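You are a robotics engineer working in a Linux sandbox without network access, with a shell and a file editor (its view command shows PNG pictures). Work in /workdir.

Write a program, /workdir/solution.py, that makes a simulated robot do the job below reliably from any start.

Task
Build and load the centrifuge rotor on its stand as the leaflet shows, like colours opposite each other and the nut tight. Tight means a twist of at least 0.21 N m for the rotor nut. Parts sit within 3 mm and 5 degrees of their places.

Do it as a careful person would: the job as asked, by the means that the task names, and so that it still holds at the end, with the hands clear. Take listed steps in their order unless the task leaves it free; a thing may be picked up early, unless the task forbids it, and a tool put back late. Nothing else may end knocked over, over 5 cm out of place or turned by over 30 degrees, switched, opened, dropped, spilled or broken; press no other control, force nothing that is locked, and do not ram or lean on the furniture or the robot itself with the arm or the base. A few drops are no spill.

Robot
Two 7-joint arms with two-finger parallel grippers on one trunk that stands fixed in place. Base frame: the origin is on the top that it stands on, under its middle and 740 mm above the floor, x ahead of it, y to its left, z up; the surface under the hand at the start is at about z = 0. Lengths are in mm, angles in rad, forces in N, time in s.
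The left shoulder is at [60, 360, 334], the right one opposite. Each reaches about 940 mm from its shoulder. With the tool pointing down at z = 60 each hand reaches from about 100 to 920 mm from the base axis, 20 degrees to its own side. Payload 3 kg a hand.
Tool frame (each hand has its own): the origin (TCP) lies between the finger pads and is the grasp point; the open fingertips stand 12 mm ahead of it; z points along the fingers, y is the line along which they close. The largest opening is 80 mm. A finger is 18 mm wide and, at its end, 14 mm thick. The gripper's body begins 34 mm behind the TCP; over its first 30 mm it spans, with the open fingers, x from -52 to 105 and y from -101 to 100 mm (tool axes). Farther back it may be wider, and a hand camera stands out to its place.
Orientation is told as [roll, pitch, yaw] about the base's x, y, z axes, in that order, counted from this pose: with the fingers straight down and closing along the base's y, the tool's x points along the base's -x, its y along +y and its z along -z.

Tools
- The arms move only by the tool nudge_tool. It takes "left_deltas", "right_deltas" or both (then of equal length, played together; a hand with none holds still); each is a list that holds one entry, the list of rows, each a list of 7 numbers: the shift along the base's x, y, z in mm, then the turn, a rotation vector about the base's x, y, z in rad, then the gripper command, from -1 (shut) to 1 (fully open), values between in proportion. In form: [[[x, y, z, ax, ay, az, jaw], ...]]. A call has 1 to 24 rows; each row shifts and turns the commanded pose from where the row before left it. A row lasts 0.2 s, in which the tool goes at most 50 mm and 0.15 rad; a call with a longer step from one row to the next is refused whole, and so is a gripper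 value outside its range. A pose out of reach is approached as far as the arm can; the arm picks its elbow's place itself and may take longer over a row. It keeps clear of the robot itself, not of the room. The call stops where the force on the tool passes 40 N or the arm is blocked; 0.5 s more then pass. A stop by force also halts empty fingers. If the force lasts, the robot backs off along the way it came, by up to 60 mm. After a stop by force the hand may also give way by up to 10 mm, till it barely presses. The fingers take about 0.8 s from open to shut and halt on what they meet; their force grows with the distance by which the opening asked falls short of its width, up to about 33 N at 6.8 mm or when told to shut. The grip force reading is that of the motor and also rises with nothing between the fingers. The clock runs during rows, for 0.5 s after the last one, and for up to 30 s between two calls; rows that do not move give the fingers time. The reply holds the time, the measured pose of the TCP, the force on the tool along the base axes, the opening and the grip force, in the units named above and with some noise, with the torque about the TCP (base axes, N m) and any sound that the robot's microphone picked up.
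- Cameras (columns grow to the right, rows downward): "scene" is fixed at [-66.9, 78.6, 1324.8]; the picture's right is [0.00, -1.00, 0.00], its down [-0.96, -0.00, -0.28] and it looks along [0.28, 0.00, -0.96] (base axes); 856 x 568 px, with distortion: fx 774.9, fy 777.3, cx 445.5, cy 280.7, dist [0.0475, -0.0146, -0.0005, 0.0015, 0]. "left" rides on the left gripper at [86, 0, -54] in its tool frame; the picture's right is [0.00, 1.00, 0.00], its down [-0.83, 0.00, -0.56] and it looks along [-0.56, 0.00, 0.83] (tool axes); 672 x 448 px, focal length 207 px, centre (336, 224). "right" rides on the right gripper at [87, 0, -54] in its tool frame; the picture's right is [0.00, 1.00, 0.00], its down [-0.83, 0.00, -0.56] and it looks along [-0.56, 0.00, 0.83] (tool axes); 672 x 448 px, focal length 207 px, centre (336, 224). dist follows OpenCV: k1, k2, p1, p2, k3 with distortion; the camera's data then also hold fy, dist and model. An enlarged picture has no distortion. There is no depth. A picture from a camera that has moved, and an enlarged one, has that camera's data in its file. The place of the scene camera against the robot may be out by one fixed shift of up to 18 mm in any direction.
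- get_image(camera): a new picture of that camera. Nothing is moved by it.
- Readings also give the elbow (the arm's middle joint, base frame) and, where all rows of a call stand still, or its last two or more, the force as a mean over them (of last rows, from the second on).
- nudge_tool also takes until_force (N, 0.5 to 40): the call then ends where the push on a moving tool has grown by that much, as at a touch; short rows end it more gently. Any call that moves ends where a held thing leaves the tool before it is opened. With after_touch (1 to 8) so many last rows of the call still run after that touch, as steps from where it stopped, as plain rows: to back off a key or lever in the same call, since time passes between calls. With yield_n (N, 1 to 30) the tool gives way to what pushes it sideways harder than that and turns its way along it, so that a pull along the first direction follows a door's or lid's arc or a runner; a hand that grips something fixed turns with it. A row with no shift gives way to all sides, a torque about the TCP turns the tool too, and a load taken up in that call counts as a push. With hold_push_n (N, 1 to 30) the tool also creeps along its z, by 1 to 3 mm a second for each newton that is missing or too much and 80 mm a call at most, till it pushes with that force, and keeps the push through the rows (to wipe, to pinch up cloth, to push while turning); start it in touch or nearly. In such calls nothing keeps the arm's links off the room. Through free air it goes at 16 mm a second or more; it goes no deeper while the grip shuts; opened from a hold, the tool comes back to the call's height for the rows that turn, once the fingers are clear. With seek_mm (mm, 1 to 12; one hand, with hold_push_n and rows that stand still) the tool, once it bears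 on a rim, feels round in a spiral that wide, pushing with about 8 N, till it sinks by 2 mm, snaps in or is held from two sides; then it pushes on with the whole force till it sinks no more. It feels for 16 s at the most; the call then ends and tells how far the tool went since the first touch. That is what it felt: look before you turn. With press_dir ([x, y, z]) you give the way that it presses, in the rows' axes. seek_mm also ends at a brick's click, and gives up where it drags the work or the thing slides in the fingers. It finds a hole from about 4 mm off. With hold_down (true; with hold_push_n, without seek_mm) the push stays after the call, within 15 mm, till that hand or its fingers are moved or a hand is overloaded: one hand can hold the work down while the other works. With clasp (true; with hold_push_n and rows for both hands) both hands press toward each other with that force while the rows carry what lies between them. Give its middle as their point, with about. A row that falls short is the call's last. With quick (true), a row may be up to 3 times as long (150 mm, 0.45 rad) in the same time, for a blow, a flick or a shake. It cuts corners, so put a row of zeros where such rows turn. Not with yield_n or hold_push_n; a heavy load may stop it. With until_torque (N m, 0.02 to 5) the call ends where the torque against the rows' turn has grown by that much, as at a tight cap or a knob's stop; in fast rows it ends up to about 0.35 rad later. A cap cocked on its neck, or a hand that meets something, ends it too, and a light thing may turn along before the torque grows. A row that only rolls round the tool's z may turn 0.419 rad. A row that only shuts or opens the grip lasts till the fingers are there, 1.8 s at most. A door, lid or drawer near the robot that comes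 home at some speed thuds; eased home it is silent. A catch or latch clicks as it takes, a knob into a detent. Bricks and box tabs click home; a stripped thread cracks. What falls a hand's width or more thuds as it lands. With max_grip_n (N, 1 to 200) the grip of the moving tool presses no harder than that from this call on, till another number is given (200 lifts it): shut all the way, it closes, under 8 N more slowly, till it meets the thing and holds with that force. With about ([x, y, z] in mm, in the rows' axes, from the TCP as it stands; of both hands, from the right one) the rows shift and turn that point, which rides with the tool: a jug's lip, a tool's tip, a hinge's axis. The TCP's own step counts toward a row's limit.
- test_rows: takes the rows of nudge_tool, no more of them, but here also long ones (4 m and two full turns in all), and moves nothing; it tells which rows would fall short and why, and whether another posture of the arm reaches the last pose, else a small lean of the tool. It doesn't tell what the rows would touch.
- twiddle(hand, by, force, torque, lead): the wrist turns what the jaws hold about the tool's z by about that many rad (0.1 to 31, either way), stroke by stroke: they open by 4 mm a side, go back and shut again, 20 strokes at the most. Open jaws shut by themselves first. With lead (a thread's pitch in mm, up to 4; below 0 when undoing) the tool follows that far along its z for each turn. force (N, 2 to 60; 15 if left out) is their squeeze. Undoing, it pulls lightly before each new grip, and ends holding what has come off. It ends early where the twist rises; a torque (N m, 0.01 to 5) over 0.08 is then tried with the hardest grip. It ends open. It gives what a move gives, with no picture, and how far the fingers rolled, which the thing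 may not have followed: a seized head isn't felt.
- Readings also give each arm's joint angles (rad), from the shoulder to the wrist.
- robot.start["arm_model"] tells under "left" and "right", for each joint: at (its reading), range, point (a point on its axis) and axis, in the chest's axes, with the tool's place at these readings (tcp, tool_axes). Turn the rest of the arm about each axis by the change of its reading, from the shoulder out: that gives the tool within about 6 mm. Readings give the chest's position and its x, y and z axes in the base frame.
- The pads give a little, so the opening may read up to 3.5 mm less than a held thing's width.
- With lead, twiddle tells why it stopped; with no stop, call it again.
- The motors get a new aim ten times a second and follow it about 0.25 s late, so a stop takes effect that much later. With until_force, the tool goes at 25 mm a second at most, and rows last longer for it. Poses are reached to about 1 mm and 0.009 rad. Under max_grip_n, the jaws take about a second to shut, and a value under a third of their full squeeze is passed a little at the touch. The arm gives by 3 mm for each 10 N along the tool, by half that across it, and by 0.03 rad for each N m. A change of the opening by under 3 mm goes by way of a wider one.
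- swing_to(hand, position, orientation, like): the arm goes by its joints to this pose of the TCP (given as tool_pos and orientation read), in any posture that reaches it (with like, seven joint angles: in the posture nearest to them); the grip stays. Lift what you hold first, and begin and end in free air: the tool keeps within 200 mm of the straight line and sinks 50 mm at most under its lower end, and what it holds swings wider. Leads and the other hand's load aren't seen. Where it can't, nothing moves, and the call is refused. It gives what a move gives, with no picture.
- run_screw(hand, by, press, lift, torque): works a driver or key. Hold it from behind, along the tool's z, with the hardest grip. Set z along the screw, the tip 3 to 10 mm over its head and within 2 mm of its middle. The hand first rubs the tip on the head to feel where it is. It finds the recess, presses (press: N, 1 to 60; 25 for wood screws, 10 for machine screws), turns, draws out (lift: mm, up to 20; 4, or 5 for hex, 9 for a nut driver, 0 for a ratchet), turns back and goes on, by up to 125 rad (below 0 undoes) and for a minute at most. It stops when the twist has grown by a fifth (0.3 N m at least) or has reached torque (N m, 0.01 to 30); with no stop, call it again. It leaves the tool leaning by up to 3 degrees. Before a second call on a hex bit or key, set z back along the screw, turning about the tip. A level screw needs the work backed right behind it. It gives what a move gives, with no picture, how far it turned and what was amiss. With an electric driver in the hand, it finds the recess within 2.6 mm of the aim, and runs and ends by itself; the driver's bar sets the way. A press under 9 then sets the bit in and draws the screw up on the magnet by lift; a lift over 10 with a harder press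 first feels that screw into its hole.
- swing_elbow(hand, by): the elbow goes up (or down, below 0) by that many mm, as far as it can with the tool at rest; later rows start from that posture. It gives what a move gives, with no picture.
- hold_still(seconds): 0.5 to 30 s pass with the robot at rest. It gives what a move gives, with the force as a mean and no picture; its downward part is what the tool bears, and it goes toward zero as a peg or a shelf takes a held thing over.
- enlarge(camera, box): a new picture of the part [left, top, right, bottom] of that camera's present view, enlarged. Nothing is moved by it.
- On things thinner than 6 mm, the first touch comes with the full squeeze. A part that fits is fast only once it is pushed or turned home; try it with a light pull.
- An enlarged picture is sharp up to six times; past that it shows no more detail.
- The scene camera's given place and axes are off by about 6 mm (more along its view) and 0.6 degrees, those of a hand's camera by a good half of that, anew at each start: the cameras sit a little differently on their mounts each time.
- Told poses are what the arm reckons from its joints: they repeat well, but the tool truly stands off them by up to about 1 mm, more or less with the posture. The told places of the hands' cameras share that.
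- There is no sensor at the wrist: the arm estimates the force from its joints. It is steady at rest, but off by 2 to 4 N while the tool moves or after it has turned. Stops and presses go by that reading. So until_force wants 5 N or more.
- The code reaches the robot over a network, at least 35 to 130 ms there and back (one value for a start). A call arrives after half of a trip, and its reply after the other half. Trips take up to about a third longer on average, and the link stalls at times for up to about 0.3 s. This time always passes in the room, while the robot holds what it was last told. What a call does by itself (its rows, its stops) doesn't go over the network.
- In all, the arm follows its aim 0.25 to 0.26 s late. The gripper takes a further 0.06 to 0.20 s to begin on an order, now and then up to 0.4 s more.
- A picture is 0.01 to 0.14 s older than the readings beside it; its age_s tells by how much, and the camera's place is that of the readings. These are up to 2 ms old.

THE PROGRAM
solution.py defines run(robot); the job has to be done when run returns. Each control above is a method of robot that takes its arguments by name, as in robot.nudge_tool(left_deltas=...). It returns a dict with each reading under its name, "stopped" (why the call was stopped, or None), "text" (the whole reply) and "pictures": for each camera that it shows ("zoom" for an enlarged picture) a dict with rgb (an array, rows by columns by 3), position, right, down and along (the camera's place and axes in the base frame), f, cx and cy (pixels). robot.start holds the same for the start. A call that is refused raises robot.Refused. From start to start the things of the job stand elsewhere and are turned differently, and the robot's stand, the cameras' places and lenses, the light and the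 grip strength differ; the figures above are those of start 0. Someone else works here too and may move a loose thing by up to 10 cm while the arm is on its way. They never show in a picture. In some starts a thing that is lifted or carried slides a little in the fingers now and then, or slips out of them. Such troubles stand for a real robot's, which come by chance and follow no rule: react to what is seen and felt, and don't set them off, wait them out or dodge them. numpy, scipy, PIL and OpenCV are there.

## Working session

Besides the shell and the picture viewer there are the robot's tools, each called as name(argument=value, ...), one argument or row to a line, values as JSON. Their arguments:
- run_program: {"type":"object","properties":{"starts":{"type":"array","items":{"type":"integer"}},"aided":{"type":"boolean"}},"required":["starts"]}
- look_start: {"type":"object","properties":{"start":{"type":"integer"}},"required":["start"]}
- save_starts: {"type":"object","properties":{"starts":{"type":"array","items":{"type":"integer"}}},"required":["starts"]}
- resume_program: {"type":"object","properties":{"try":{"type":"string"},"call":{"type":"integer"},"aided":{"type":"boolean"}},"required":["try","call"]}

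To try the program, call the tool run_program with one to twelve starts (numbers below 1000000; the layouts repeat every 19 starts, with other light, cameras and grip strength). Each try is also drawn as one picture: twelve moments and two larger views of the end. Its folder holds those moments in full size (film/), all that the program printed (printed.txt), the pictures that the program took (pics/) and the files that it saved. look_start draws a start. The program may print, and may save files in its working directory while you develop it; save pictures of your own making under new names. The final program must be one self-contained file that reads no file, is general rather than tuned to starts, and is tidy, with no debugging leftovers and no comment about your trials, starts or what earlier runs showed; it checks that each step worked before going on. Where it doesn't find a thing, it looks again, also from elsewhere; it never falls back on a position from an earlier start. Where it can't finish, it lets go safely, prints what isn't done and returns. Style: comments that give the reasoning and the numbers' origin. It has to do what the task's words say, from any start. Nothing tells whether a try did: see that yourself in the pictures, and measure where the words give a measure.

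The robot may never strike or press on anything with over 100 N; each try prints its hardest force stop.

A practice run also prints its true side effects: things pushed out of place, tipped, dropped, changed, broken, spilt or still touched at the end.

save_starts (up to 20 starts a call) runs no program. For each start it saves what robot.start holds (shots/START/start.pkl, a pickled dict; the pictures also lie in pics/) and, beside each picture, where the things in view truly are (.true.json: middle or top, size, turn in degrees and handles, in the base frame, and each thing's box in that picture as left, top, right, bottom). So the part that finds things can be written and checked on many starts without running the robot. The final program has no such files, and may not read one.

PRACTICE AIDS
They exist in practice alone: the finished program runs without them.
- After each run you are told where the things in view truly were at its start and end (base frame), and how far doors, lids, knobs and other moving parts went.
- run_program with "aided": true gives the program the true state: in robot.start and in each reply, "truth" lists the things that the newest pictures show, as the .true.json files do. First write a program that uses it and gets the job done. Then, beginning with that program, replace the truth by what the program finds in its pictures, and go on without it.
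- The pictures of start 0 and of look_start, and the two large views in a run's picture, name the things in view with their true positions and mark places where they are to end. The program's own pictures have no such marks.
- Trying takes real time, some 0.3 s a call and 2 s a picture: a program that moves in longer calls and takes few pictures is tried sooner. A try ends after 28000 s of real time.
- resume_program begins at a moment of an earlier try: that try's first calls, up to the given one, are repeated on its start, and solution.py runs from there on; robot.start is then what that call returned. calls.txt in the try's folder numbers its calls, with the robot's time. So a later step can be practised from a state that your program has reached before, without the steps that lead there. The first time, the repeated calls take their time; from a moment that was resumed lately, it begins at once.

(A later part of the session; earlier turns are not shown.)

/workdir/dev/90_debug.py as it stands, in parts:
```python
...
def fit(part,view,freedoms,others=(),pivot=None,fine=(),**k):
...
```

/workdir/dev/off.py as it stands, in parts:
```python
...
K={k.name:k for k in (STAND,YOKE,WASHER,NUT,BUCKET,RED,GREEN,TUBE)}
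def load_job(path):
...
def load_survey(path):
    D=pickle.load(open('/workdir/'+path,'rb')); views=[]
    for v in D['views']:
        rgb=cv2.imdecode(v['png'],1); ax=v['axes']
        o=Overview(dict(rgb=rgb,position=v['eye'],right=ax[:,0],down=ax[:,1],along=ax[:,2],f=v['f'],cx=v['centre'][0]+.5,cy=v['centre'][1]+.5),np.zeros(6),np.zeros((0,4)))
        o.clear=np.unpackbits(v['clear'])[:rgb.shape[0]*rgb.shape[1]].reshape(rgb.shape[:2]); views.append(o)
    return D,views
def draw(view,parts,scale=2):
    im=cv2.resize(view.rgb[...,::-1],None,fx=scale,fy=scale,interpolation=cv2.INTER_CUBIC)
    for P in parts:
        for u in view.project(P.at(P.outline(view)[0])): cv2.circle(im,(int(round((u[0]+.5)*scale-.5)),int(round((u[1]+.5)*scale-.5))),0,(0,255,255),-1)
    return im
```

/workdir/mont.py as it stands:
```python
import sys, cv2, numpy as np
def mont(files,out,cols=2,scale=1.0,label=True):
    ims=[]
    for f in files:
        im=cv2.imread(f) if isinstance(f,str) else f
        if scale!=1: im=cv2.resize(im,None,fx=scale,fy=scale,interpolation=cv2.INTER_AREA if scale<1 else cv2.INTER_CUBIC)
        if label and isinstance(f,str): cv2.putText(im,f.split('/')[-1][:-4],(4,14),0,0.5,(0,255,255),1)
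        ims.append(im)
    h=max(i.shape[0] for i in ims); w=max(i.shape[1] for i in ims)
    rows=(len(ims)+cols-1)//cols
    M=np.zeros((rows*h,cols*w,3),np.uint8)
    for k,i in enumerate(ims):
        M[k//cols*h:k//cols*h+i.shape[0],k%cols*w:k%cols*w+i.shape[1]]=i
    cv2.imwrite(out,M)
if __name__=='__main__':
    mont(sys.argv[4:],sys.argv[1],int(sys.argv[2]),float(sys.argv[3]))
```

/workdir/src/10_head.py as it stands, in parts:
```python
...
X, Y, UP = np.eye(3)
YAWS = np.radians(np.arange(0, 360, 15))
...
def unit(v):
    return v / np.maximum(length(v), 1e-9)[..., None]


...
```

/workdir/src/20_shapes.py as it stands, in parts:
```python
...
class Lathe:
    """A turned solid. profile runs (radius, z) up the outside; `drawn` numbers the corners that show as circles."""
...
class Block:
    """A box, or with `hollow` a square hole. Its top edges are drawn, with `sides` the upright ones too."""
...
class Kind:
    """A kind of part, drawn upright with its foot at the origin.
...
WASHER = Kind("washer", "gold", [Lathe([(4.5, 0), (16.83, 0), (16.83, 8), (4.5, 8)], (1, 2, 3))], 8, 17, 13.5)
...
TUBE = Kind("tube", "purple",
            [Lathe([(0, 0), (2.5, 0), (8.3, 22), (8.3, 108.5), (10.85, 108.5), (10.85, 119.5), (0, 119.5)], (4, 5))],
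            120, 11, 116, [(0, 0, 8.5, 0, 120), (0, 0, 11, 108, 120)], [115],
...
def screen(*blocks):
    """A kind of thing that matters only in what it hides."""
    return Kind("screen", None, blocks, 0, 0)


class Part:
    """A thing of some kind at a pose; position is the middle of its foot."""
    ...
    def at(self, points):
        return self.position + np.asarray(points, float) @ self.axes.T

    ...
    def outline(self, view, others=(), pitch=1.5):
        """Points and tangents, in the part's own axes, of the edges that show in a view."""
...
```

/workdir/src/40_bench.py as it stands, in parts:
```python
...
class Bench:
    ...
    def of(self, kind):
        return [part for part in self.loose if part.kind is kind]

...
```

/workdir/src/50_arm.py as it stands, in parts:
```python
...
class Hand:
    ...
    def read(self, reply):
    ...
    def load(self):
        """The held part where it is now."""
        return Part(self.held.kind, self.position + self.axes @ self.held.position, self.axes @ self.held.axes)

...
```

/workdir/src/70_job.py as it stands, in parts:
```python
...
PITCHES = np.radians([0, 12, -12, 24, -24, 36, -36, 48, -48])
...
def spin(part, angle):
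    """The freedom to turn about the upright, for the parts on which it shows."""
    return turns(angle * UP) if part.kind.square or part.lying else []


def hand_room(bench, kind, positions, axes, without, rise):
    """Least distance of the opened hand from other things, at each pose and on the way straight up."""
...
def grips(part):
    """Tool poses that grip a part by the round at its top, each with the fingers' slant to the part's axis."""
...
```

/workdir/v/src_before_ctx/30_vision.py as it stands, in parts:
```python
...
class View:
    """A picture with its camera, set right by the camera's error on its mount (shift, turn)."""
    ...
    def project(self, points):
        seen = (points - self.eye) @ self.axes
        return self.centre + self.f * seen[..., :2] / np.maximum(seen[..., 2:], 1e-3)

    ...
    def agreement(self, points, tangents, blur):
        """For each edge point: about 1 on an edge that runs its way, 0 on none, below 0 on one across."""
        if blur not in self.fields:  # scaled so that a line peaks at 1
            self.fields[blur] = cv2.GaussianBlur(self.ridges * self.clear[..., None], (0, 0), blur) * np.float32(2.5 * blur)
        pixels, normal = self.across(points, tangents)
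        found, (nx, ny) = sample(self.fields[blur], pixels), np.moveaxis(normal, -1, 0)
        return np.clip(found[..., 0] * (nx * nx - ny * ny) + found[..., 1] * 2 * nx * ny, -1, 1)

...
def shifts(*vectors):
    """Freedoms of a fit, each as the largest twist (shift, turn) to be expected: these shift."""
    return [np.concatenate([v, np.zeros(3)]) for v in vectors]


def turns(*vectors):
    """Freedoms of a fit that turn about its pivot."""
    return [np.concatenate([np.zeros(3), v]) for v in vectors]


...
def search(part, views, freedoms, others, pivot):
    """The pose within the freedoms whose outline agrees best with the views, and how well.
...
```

View /tmp/a.png

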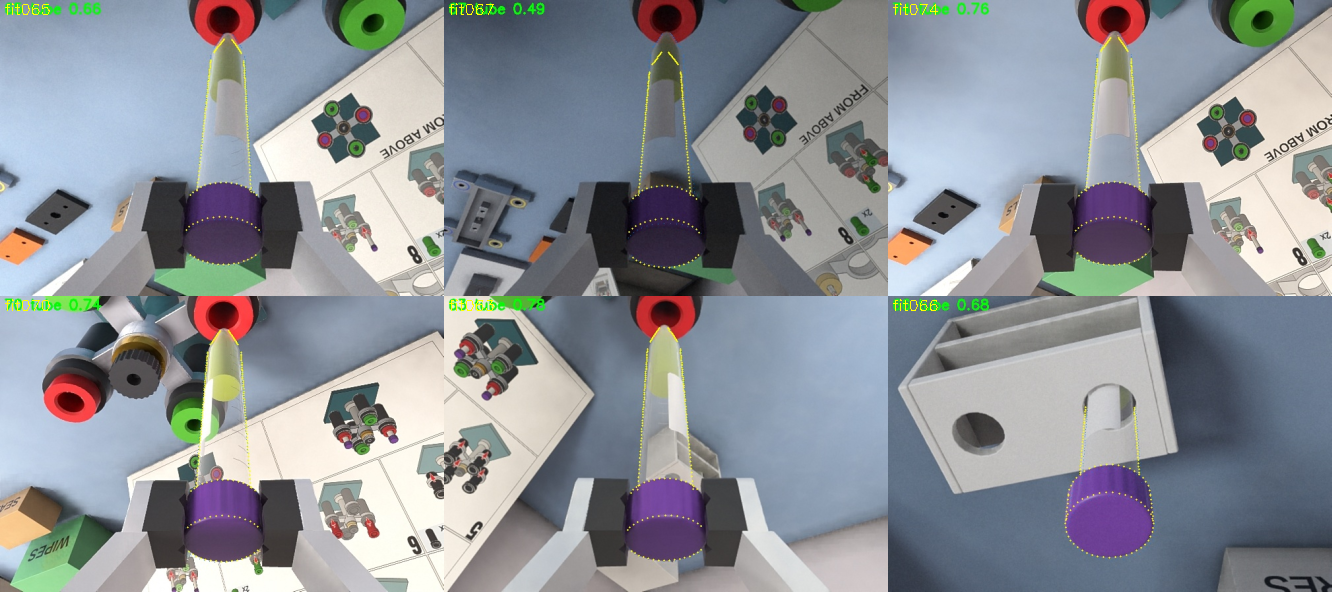

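```bash
cd /workdir && cat dev/replay.py dev/tune.py; cat >> dev/off.py <<'E'
def load_fit(path):
    D=pickle.load(open(path,'rb')); ax=D['axes']
    v=View(dict(rgb=cv2.imdecode(D['png'],1),position=D['eye'],right=ax[:,0],down=ax[:,1],along=ax[:,2],f=D['f'],cx=D['centre'][0]+.5,cy=D['centre'][1]+.5))
    mk=lambda t:Part(screen(*[Block(*b) for b in t[3]]) if t[0]=='screen' else K[t[0]],t[1],t[2])
    return D,v,mk(D['part']),[mk(t) for t in D['others']],mk(D['res'])
E
cat > /tmp/t4.py <<'E'
exec(open('/workdir/dev/off.py').read())
ims=[]
for f in ['030_start24/fit009','030_start24/fit010','031_start49/fit065','031_start48/fit070','031_start41/fit063','031_start48/fit074']:
    D,v,part,others,res=load_fit('/workdir/runs/'+f+'.pkl')
    P=res if f.startswith('030') else part
    c=v.project(P.at(12*UP)); S=5
    im=draw(v,[P],S); x,y=(c*S).astype(int); im=np.pad(im,((300,300),(300,300),(0,0)))
    ims.append(im[y+300-200:y+300+200,x+300-220:x+300+220])
cv2.imwrite('/tmp/a.png',np.vstack([np.hstack(ims[:3]),np.hstack(ims[3:])]))
E
python3 /tmp/t4.py
```

```text
import sys,pickle; sys.path.insert(0,'/workdir')
import numpy as np, cv2, os
_c=os.getcwd(); os.chdir('/tmp')
import solution as S
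os.chdir(_c)
from mont import mont
KINDS={k.name:k for k in (S.STAND,S.YOKE,S.WASHER,S.NUT,S.BUCKET,S.RED,S.GREEN,S.TUBE)}
fit=getattr(S,'_fit',S.fit)
def part(t):
    if t[0]=='screen': return S.Part(S.screen(*[S.Block(*b) for b in t[3]]),t[1],t[2])
    if t[0]=='fingers':
        y=t[3]; return S.Part(S.Kind('fingers',None,[S.Block((-10,y,-34),(10,y+18,13)),S.Block((-10,-y-18,-34),(10,-y,13))],0,0),t[1],t[2])
    return S.Part(KINDS[t[0]],t[1],t[2])
def get(d,n):
    D=pickle.load(open('%s/fit%03d.pkl'%(d,n),'rb')); A=D['axes']
    v=S.View(dict(rgb=cv2.imdecode(D['png'],1),position=D['eye'],right=A[:,0],down=A[:,1],along=A[:,2],f=D['f'],cx=D['centre'][0]+.5,cy=D['centre'][1]+.5))
    return v,part(D['part']),[part(o) for o in D['others']],D,part(D['res'])
def draw(v,P,others=(),k=1):
    im=cv2.resize(v.rgb[...,::-1].copy(),None,fx=k,fy=k,interpolation=cv2.INTER_CUBIC)
    for u in v.project(P.at(P.outline(v,others)[0])): cv2.circle(im,tuple(np.round((u+.5)*k-.5).astype(int)),1,(0,255,255),-1)
    return im
import sys,glob,re; sys.path.insert(0,'dev')
from replay import *
from scipy.optimize import least_squares
name=sys.argv[1]; runs=sys.argv[2:]
K=KINDS[name]; data=[]
for d in runs:
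    L=open(d+'/log.txt').read().split('\n')
    for l in L:
        m=re.search(r'fit (\d+) (.*?) (\S+) top',l)
        if m and m.group(2)==name and float(m.group(3))>0.25:
            v,p,o,D,r=get(d,int(m.group(1))); data.append((v,p,o,D,r))
print(len(data))
lat=K.solids[0]
rows=[]; 
for k,(v,p,o,D,r) in enumerate(data):
    # true height = prior's height
    P=S.Part(K,r.position,np.eye(3) if S.lean(p.axes[:,2])<0.03 else r.axes)
    P=S.Part(K,r.top-K.height*P.axes[:,2],P.axes)
    pts,tan=r.outline(v,o); mk=S.Marks(v,r,(pts,tan),3)
    ray=S.unit(r.top-v.eye); P.position+=ray*(p.top[2]-r.top[2])/ray[2]
    rad=np.hypot(pts[:,0],pts[:,1]); grp=[(round(a,1),round(z,1)) if abs(t[2])<.5 else (round(a),'side') for a,z,t in zip(rad,pts[:,2],tan)]
    rows.append((v,P,pts,mk,grp,rad))
G=sorted({g for r in rows for g in r[4] if sum(x[4].count(g) for x in rows)>40},key=str)
def res(x):
    out=[]
    for k,(v,P,pts,mk,grp,rad) in enumerate(rows):
        idx=np.array([G.index(g) if g in G else -1 for g in grp]); ok=idx>=0
        q=pts.copy(); q[:,:2]*=(1+x[2*idx]/rad)[:,None]; q[:,2]+=x[2*idx+1]
        w=P.at(q)+[*x[2*len(G)+3*k:][:3]]
        m=((v.project(w)-mk.edge)*mk.normal).sum(-1)
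        out+= [(mk.weight*np.sign(m)*np.sqrt(np.log1p(m**2)))[ok],[x[2*len(G)+3*k+2]*8]]
    out.append([x[2*i+1]*(300 if g[1] in('side',max(h[1] for h in G if h[1]!='side')) else 5) for i,g in enumerate(G)])
    return np.concatenate(out)
x=least_squares(res,np.zeros(2*len(G)+3*len(rows)),max_nfev=15).x
for i,g in enumerate(G): print(g,'dr %.2f dz %.2f'%(x[2*i],x[2*i+1]),sum(r[4].count(g) for r in rows))
print('dz',x[2*len(G)+2::3].round(1))
```

View /tmp/a.png

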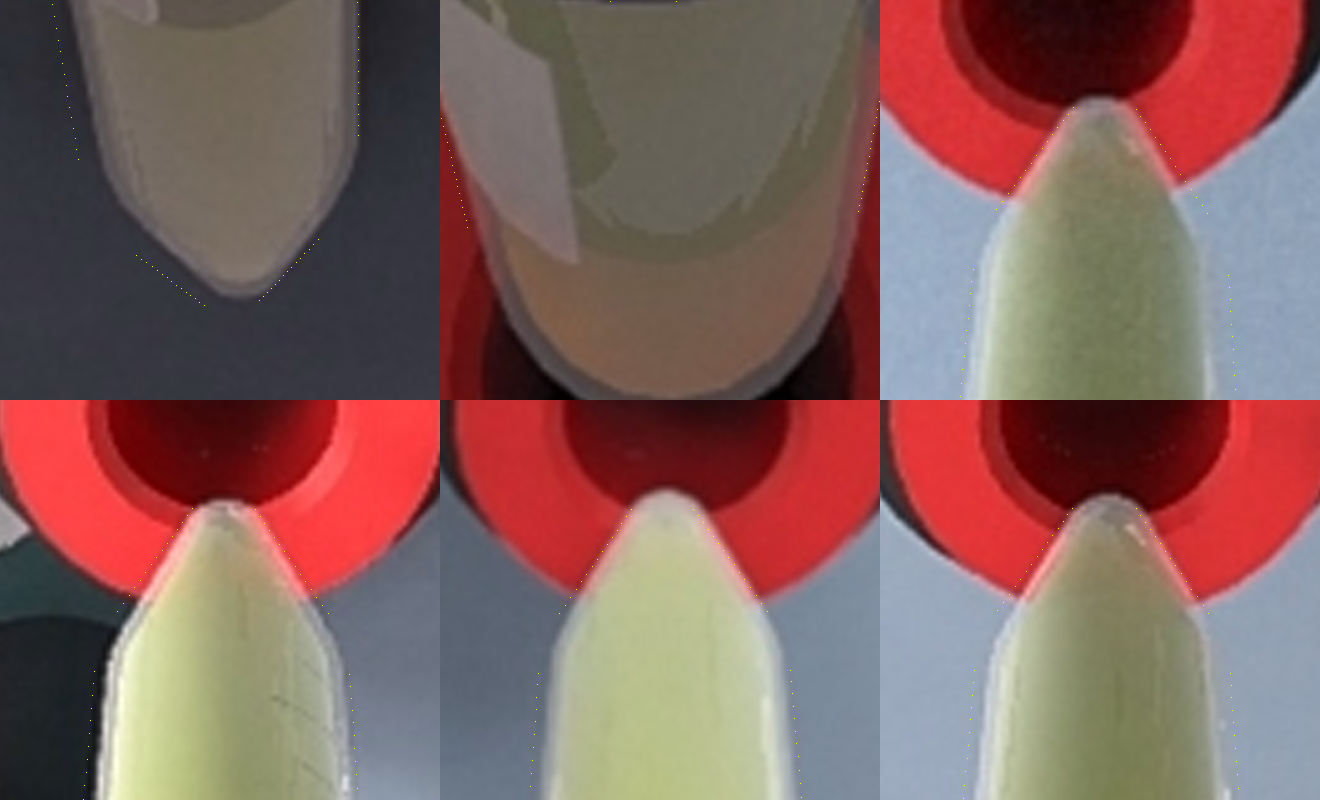

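```bash
cd /workdir && cat > /tmp/t5.py <<'E'
exec(open('/workdir/dev/off.py').read())
import re
data=[]
for d in sorted(glob.glob('/workdir/runs/0[23]*_start*')):
    if not os.path.exists(d+'/log.txt'): continue
    L=open(d+'/log.txt').read().split('\n'); last=''; n=0
    for a,b in zip(L,L[1:]):
        if 'plan_put' in a: n=0
        m=re.search(r'fit (\d+) tube',a)
        if m and 'check_grip' in b and n==0 and os.path.exists(d+'/fit%03d.pkl'%int(m.group(1))):
            n=1; D,v,part,others,res=load_fit(d+'/fit%03d.pkl'%int(m.group(1)))
            y=D['freedoms'][1][:3]
            r,l=fit(part,v,shifts(4*UP),others,fine=shifts(y)+turns(0.02*np.cross(y,UP)))
            data.append((v,r,others))
print(len(data))
rows=[]
for v,r,o in data:
    pts,tan=r.outline(v,o); side=(np.abs(tan[:,2])>.5)&(pts[:,2]<108)
    pts,tan=pts[side],tan[side]; out=unit(pts*[1,1,0]); drs=np.arange(-2,1.01,.05)
    ag=np.array([v.agreement(r.at(pts+d*out),tan@r.axes.T,1.0) for d in drs])
    rows.append((pts[:,2],ag))
z=np.concatenate([a for a,_ in rows]); ag=np.hstack([b for _,b in rows])
for lo in list(range(0,24,3))+list(range(24,108,8)):
    k=(z>=lo)&(z<lo+(3 if lo<24 else 8))
    if k.sum()>5:
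        m=ag[:,k].mean(1); r0=np.interp(z[k].mean(),[0,22,108],[2.5,8.3,8.3]); print(lo,k.sum(),'z %.1f r %.2f'%(z[k].mean(),r0+drs[m.argmax()]),'peak %.2f'%m.max(),' '.join('%2d'%(x*30) for x in m[::4]))
E
python3 /tmp/t5.py
```

```text
19
0 72 z 1.5 r 3.19 peak 0.34  1  1  2  3  4  5  7  7  8  8  9 10 10  8  5  2
3 72 z 4.4 r 3.91 peak 0.43  2  2  2  4  5  7  9  9 10 10 11 12 12 10  7  3
6 72 z 7.3 r 4.53 peak 0.45  3  4  5  6  9 11 12 12 12 12 13 13 12  9  5  2
9 72 z 10.3 r 5.36 peak 0.40  5  5  6  7  9 10 10  9  9 10 11 11  9  6  2  0
12 72 z 13.2 r 5.98 peak 0.39  5  6  6  7  7  8  9  9 10 11 11 10  7  3  0 -2
15 72 z 16.1 r 6.50 peak 0.31  6  7  7  7  8  8  8  8  9  9  8  6  3  0 -1 -3
18 72 z 19.1 r 6.38 peak 0.26  6  6  7  7  7  7  7  7  7  7  6  3  0 -1 -3 -4
21 74 z 22.0 r 8.05 peak 0.32  7  7  7  7  7  7  8  8  9  9  7  5  2  1  0  0
24 228 z 28.1 r 8.10 peak 0.32  8  8  8  8  7  7  7  8  9  9  8  5  2  0  0  0
32 190 z 36.4 r 6.30 peak 0.35 10 10 10 10  9  8  8  8  9  9  8  5  2  0  0  0
40 190 z 44.0 r 6.75 peak 0.36 10 10 10 10 10  9  9  9  9 10  8  5  2  0  0  0
48 190 z 51.6 r 8.05 peak 0.38  7  8  8  9 10 10 10 10 10 11  9  5  2  0  0  0
56 228 z 59.9 r 8.10 peak 0.43  4  5  5  6  7  8  9 10 12 12 11  6  2  0  0  0
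64 190 z 68.3 r 8.10 peak 0.48  2  3  4  5  7  7  8 10 13 14 12  7  2  0  0  0
72 190 z 75.9 r 8.15 peak 0.51  1  1  2  3  5  6  6  8 12 15 13  8  2  0  0  0
80 186 z 83.4 r 8.20 peak 0.54  1  2  2  4  5  6  6  7 11 15 15  8  3  1  0  0
88 216 z 91.8 r 8.20 peak 0.52  1  2  3  4  5  6  6  6  9 14 14  8  3  1  1  0
96 180 z 100.2 r 8.25 peak 0.37 -1  0  0  0  1  2  3  3  4  9 10  5  1  0  0  0
104 10 z 104.7 r 8.45 peak 0.22  2  1  0  1  2  3  3  3  2  3  5  6  4  1 -1 -4
```

```bash
cd /workdir && python3 - <<'E'
s=open('src/20_shapes.py').read()
s=s.replace("[(0, 0), (2.5, 0), (8.3, 22), (8.3, 108.5), (10.85, 108.5), (10.85, 119.5), (0, 119.5)], (4, 5))","[(0, 0), (2.7, 0), (8, 22), (8.2, 108.5), (10.85, 108.5), (10.85, 119.5), (0, 119.5)], (1, 4, 5))")
open('src/20_shapes.py','w').write(s)
E
cat > /tmp/t6.py <<'E'
exec(open('/workdir/dev/off.py').read())
import re,collections
out=collections.defaultdict(list)
for d in sorted(glob.glob('/workdir/runs/0[23]*_start*')):
    if not os.path.exists(d+'/log.txt') or d[-11:-8] not in ('022','029','030','031'): continue
    L=open(d+'/log.txt').read().split('\n'); last=''; n=0
    for a,b in zip(L,L[1:]):
        if 'plan_put' in a: n=0
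        m=re.search(r'fit (\d+) (.*?) \S+ top',a)
        if m and 'check_grip' in b and n==0 and os.path.exists(d+'/fit%03d.pkl'%int(m.group(1))):
            n=1; D,v,part,others,res=load_fit(d+'/fit%03d.pkl'%int(m.group(1)))
            y=D['freedoms'][1][:3]; x=np.cross(y,UP)
            if x@(v.eye-part.top)<0: x=-x
            r,l=fit(part,v,shifts(5*UP),others,fine=shifts(y)+spin(part,.03))
            r2,l2=fit(part,v,shifts(3*x,y,5*UP)+turns(.1*y),others,fine=spin(part,.03))
            out[part.kind.name].append('%s/%s  z %5.1f l %.2f | top x %5.1f z %5.1f foot x %5.1f l %+.2f'%(d[-11:],m.group(1),(r.top-part.top)[2],l,(r2.top-part.top)@x,(r2.top-part.top)[2],(r2.position-part.position)@x,l2-l))
for k,v in out.items():
    print(k); print('\n'.join(v if k in('tube','nut','washer','yoke') else [s for s in v if abs(float(s.split()[2]))>.7 or float(s.split()[-1])>.04]), len(v))
E
python3 /tmp/t6.py
```

```text
yoke
022_start20/14  z  -0.5 l 0.50 | top x  -0.3 z  -0.7 foot x  -0.2 l +0.02
022_start21/15  z  -0.2 l 0.52 | top x  -0.6 z  -0.6 foot x  -0.6 l +0.06
022_start22/14  z  -0.3 l 0.58 | top x  -0.1 z  -0.4 foot x  -0.1 l +0.00
022_start24/15  z   5.1 l 0.17 | top x   0.2 z   5.4 foot x   3.5 l +0.02
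031_start41/16  z  -0.1 l 0.58 | top x  -0.1 z  -0.1 foot x  -0.0 l +0.00
031_start48/16  z  -0.5 l 0.51 | top x  -0.4 z  -0.7 foot x  -0.4 l +0.03
031_start49/14  z  -0.1 l 0.60 | top x   0.1 z  -0.1 foot x   0.1 l +0.00
031_start53/14  z  -0.6 l 0.55 | top x  -0.1 z  -0.6 foot x  -0.0 l +0.00 8
washer
022_start20/18  z   0.1 l 0.44 | top x  -2.3 z  -0.9 foot x  -2.4 l +0.08
022_start21/19  z   0.1 l 0.51 | top x  -0.4 z  -0.2 foot x  -0.4 l +0.06
022_start22/18  z   0.4 l 0.37 | top x  -1.3 z  -0.6 foot x  -1.4 l +0.18
022_start24/19  z   0.2 l 0.52 | top x  -0.3 z   0.0 foot x  -0.3 l +0.02
031_start41/20  z  -0.2 l 0.52 | top x  -0.6 z  -0.6 foot x  -0.6 l +0.05
031_start48/20  z   0.3 l 0.65 | top x  -0.3 z  -0.0 foot x  -0.4 l +0.04
031_start49/18  z   0.3 l 0.48 | top x  -0.6 z  -0.1 foot x  -0.7 l +0.05 7
nut
022_start20/22  z  -0.0 l 0.64 | top x  -2.1 z  -1.3 foot x  -2.2 l +0.10
022_start21/23  z  -0.2 l 0.68 | top x  -1.0 z  -0.7 foot x  -0.9 l +0.15
022_start22/22  z  -0.1 l 0.71 | top x  -0.7 z  -0.5 foot x  -0.8 l +0.04
022_start24/23  z  -0.1 l 0.73 | top x  -0.5 z  -0.4 foot x  -0.5 l +0.02
031_start41/24  z  -0.1 l 0.72 | top x  -0.4 z  -0.3 foot x  -0.4 l +0.02
031_start48/24  z  -0.0 l 0.71 | top x  -1.8 z  -1.1 foot x  -1.9 l +0.06
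031_start48/26  z   0.1 l 0.74 | top x   0.0 z   0.1 foot x   0.1 l +0.01
031_start48/31  z  -0.3 l 0.57 | top x  -1.1 z  -1.0 foot x  -1.0 l +0.16
031_start49/22  z   0.6 l 0.68 | top x  -1.0 z  -0.1 foot x  -1.1 l +0.09 9
bucket
022_start22/39  z  -0.1 l 0.58 | top x  -0.6 z  -0.6 foot x  -0.7 l +0.05
022_start22/43  z   0.2 l 0.58 | top x  -0.7 z  -0.4 foot x  -1.0 l +0.07
031_start49/41  z  -0.7 l 0.67 | top x  -1.1 z  -1.0 foot x  -1.0 l +0.07 34
red adapter
031_start41/14  z  -0.1 l 0.59 | top x  -0.6 z  -0.4 foot x  -0.6 l +0.07
031_start41/47  z  -0.1 l 0.49 | top x  -0.4 z  -0.2 foot x  -0.0 l +0.05
031_start49/49  z  -0.9 l 0.69 | top x   0.1 z  -0.8 foot x   0.2 l +0.01 17
green adapter
030_start24/18  z   2.0 l 0.34 | top x  -0.6 z  -0.3 foot x   0.8 l +0.50
031_start49/53  z  -0.1 l 0.62 | top x  -0.6 z  -0.5 foot x  -0.5 l +0.08 13
tube
022_start20/61  z  -2.4 l 0.83 | top x  -1.2 z  -2.9 foot x   0.4 l +0.08
022_start20/67  z  -2.5 l 0.68 | top x  -0.8 z  -3.1 foot x  -1.2 l +0.07
022_start21/62  z  -0.1 l 0.67 | top x  -1.1 z  -0.8 foot x  -0.9 l +0.09
022_start24/62  z   0.2 l 0.91 | top x  -0.4 z  -0.1 foot x  -0.4 l +0.02
022_start24/68  z   0.5 l 0.75 | top x  -0.8 z  -0.1 foot x  -1.3 l +0.06
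030_start24/10  z   0.2 l 0.71 | top x   0.3 z   0.8 foot x  -1.3 l +0.10
031_start41/63  z  -0.2 l 0.86 | top x  -0.7 z  -0.5 foot x  -0.2 l +0.01
031_start41/67  z   0.1 l 0.49 | top x  -0.9 z  -0.5 foot x  -0.9 l +0.04
031_start48/70  z  -0.1 l 0.68 | top x  -1.1 z  -0.8 foot x  -1.1 l +0.12
031_start48/74  z  -0.2 l 0.77 | top x  -0.6 z  -0.7 foot x  -0.7 l +0.05
031_start49/61  z   0.0 l 0.87 | top x  -0.8 z  -0.5 foot x  -0.5 l +0.04
031_start49/65  z  -0.2 l 0.64 | top x  -0.7 z  -0.8 foot x  -0.8 l +0.07
031_start49/75  z  -0.5 l 0.59 | top x  -1.4 z  -1.3 foot x  -0.3 l +0.06
031_start49/85  z   4.8 l 0.49 | top x  -2.8 z  -2.0 foot x  -4.3 l +0.15
031_start49/95  z   0.3 l 0.57 | top x  -1.3 z  -0.8 foot x  -0.8 l +0.09
031_start49/105  z  -0.1 l 0.56 | top x  -1.2 z  -1.1 foot x  -1.0 l +0.10
031_start49/115  z   0.4 l 0.62 | top x  -1.4 z  -0.8 foot x  -1.0 l +0.09
031_start49/125  z  -0.2 l 0.53 | top x  -1.3 z  -1.3 foot x  -1.4 l +0.13
031_start49/135  z   0.2 l 0.51 | top x  -1.7 z  -1.3 foot x  -1.4 l +0.14 19
```

```bash
cd /workdir && ls runs/031_start53 | grep -v fit | tr '\n' ' '; cat > /tmp/t7.py <<'E'
exec(open('/workdir/dev/off.py').read())
job=load_job('runs/031_start53/state_103.pkl')
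part=job.bench.of(WASHER)[0]
pos,ax,sl=grips(part)
r=hand_room(job.bench,WASHER,pos,ax,[part],45).reshape(len(PITCHES),-1)
print('    ',' '.join('%3d'%y for y in np.degrees(YAWS)))
for p,row in zip(PITCHES,r): print('%4d'%np.degrees(p),' '.join('%3d'%x for x in row))
f=sorted(glob.glob('/workdir/runs/031_start53/survey_*.pkl'))
D,views=load_survey(f[0][9:])
post=Part(Kind('p',None,[Lathe([(0,0),(53,0),(53,84),(20,84),(20,300),(0,300)],(1,2)),Block((-121,-28,84),(69,28,108),sides=True)],84,53),[0,0,0])
ims=[]
for v in (views[3],views[4],views[8],views[9]):
    v.clear[:]=1; im=draw(v,[post,part],4); c=(v.project(np.array([50,0,50.]))*4).astype(int); im=np.pad(im,((400,400),(400,400),(0,0)))
    ims.append(im[c[1]+400-260:c[1]+400+220,c[0]+400-330:c[0]+400+330])
cv2.imwrite('/tmp/a.png',np.vstack([np.hstack(ims[:2]),np.hstack(ims[2:])]))
E
python3 /tmp/t7.py
```

```text
calls.txt film film.png log.txt pics printed.txt solution.py state_079.pkl state_103.pkl state_143.pkl state_183.pkl state_223.pkl state_263.pkl state_302.pkl state_342.pkl state_387.pkl survey_079.pkl survey_143.pkl survey_183.pkl survey_223.pkl survey_263.pkl survey_302.pkl survey_342.pkl survey_387.pkl        0  14  29  45  59  75  90 105 119 135 150 165 180 195 210 225 239 255 270 285 300 315 330 345
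   0 -38 -38 -38 -24 -22 -35 -36 -36 -36 -26 -25 -22 -21 -21 -21 -21 -22 -35 -36 -36 -36 -26 -25 -35
  12 -32 -32 -30 -20 -14 -25 -34 -37 -37 -36 -27 -27 -28 -28 -27 -27 -27 -37 -37 -37 -34 -25 -16 -20
 -12 -55 -55 -44 -27 -27 -37 -37 -37 -34 -25 -16 -21 -22 -22 -22 -19 -14 -25 -34 -37 -37 -36 -27 -32
  24 -29 -29 -29 -27 -18 -15 -34 -41 -41 -41 -28 -29 -38 -38 -34 -28 -35 -41 -41 -34 -27 -14  -8 -17
 -24 -52 -61 -42 -28 -35 -41 -41 -34 -27 -14 -12 -12 -11 -12 -12 -10  -8 -15 -34 -41 -41 -41 -28 -30
  36 -19 -19 -19 -19 -19 -13 -28 -37 -47 -47 -37 -37 -47 -54 -41 -37 -43 -47 -47 -37 -17  -7 -13 -19
 -36 -52 -60 -41 -37 -43 -47 -47 -37 -17 -12 -12 -12 -12 -12 -12 -12 -24 -12 -28 -37 -47 -47 -37 -37
  48 -15 -13 -13 -11  -9  -6 -19 -42 -53 -55 -50 -50 -50 -54 -45 -50 -50 -55 -42 -31 -11 -11 -13 -18
 -48 -50 -54 -45 -50 -50 -55 -42 -33 -33 -33 -33 -33 -33 -33 -33 -33 -33 -33 -33 -42 -53 -55 -50 -50
```

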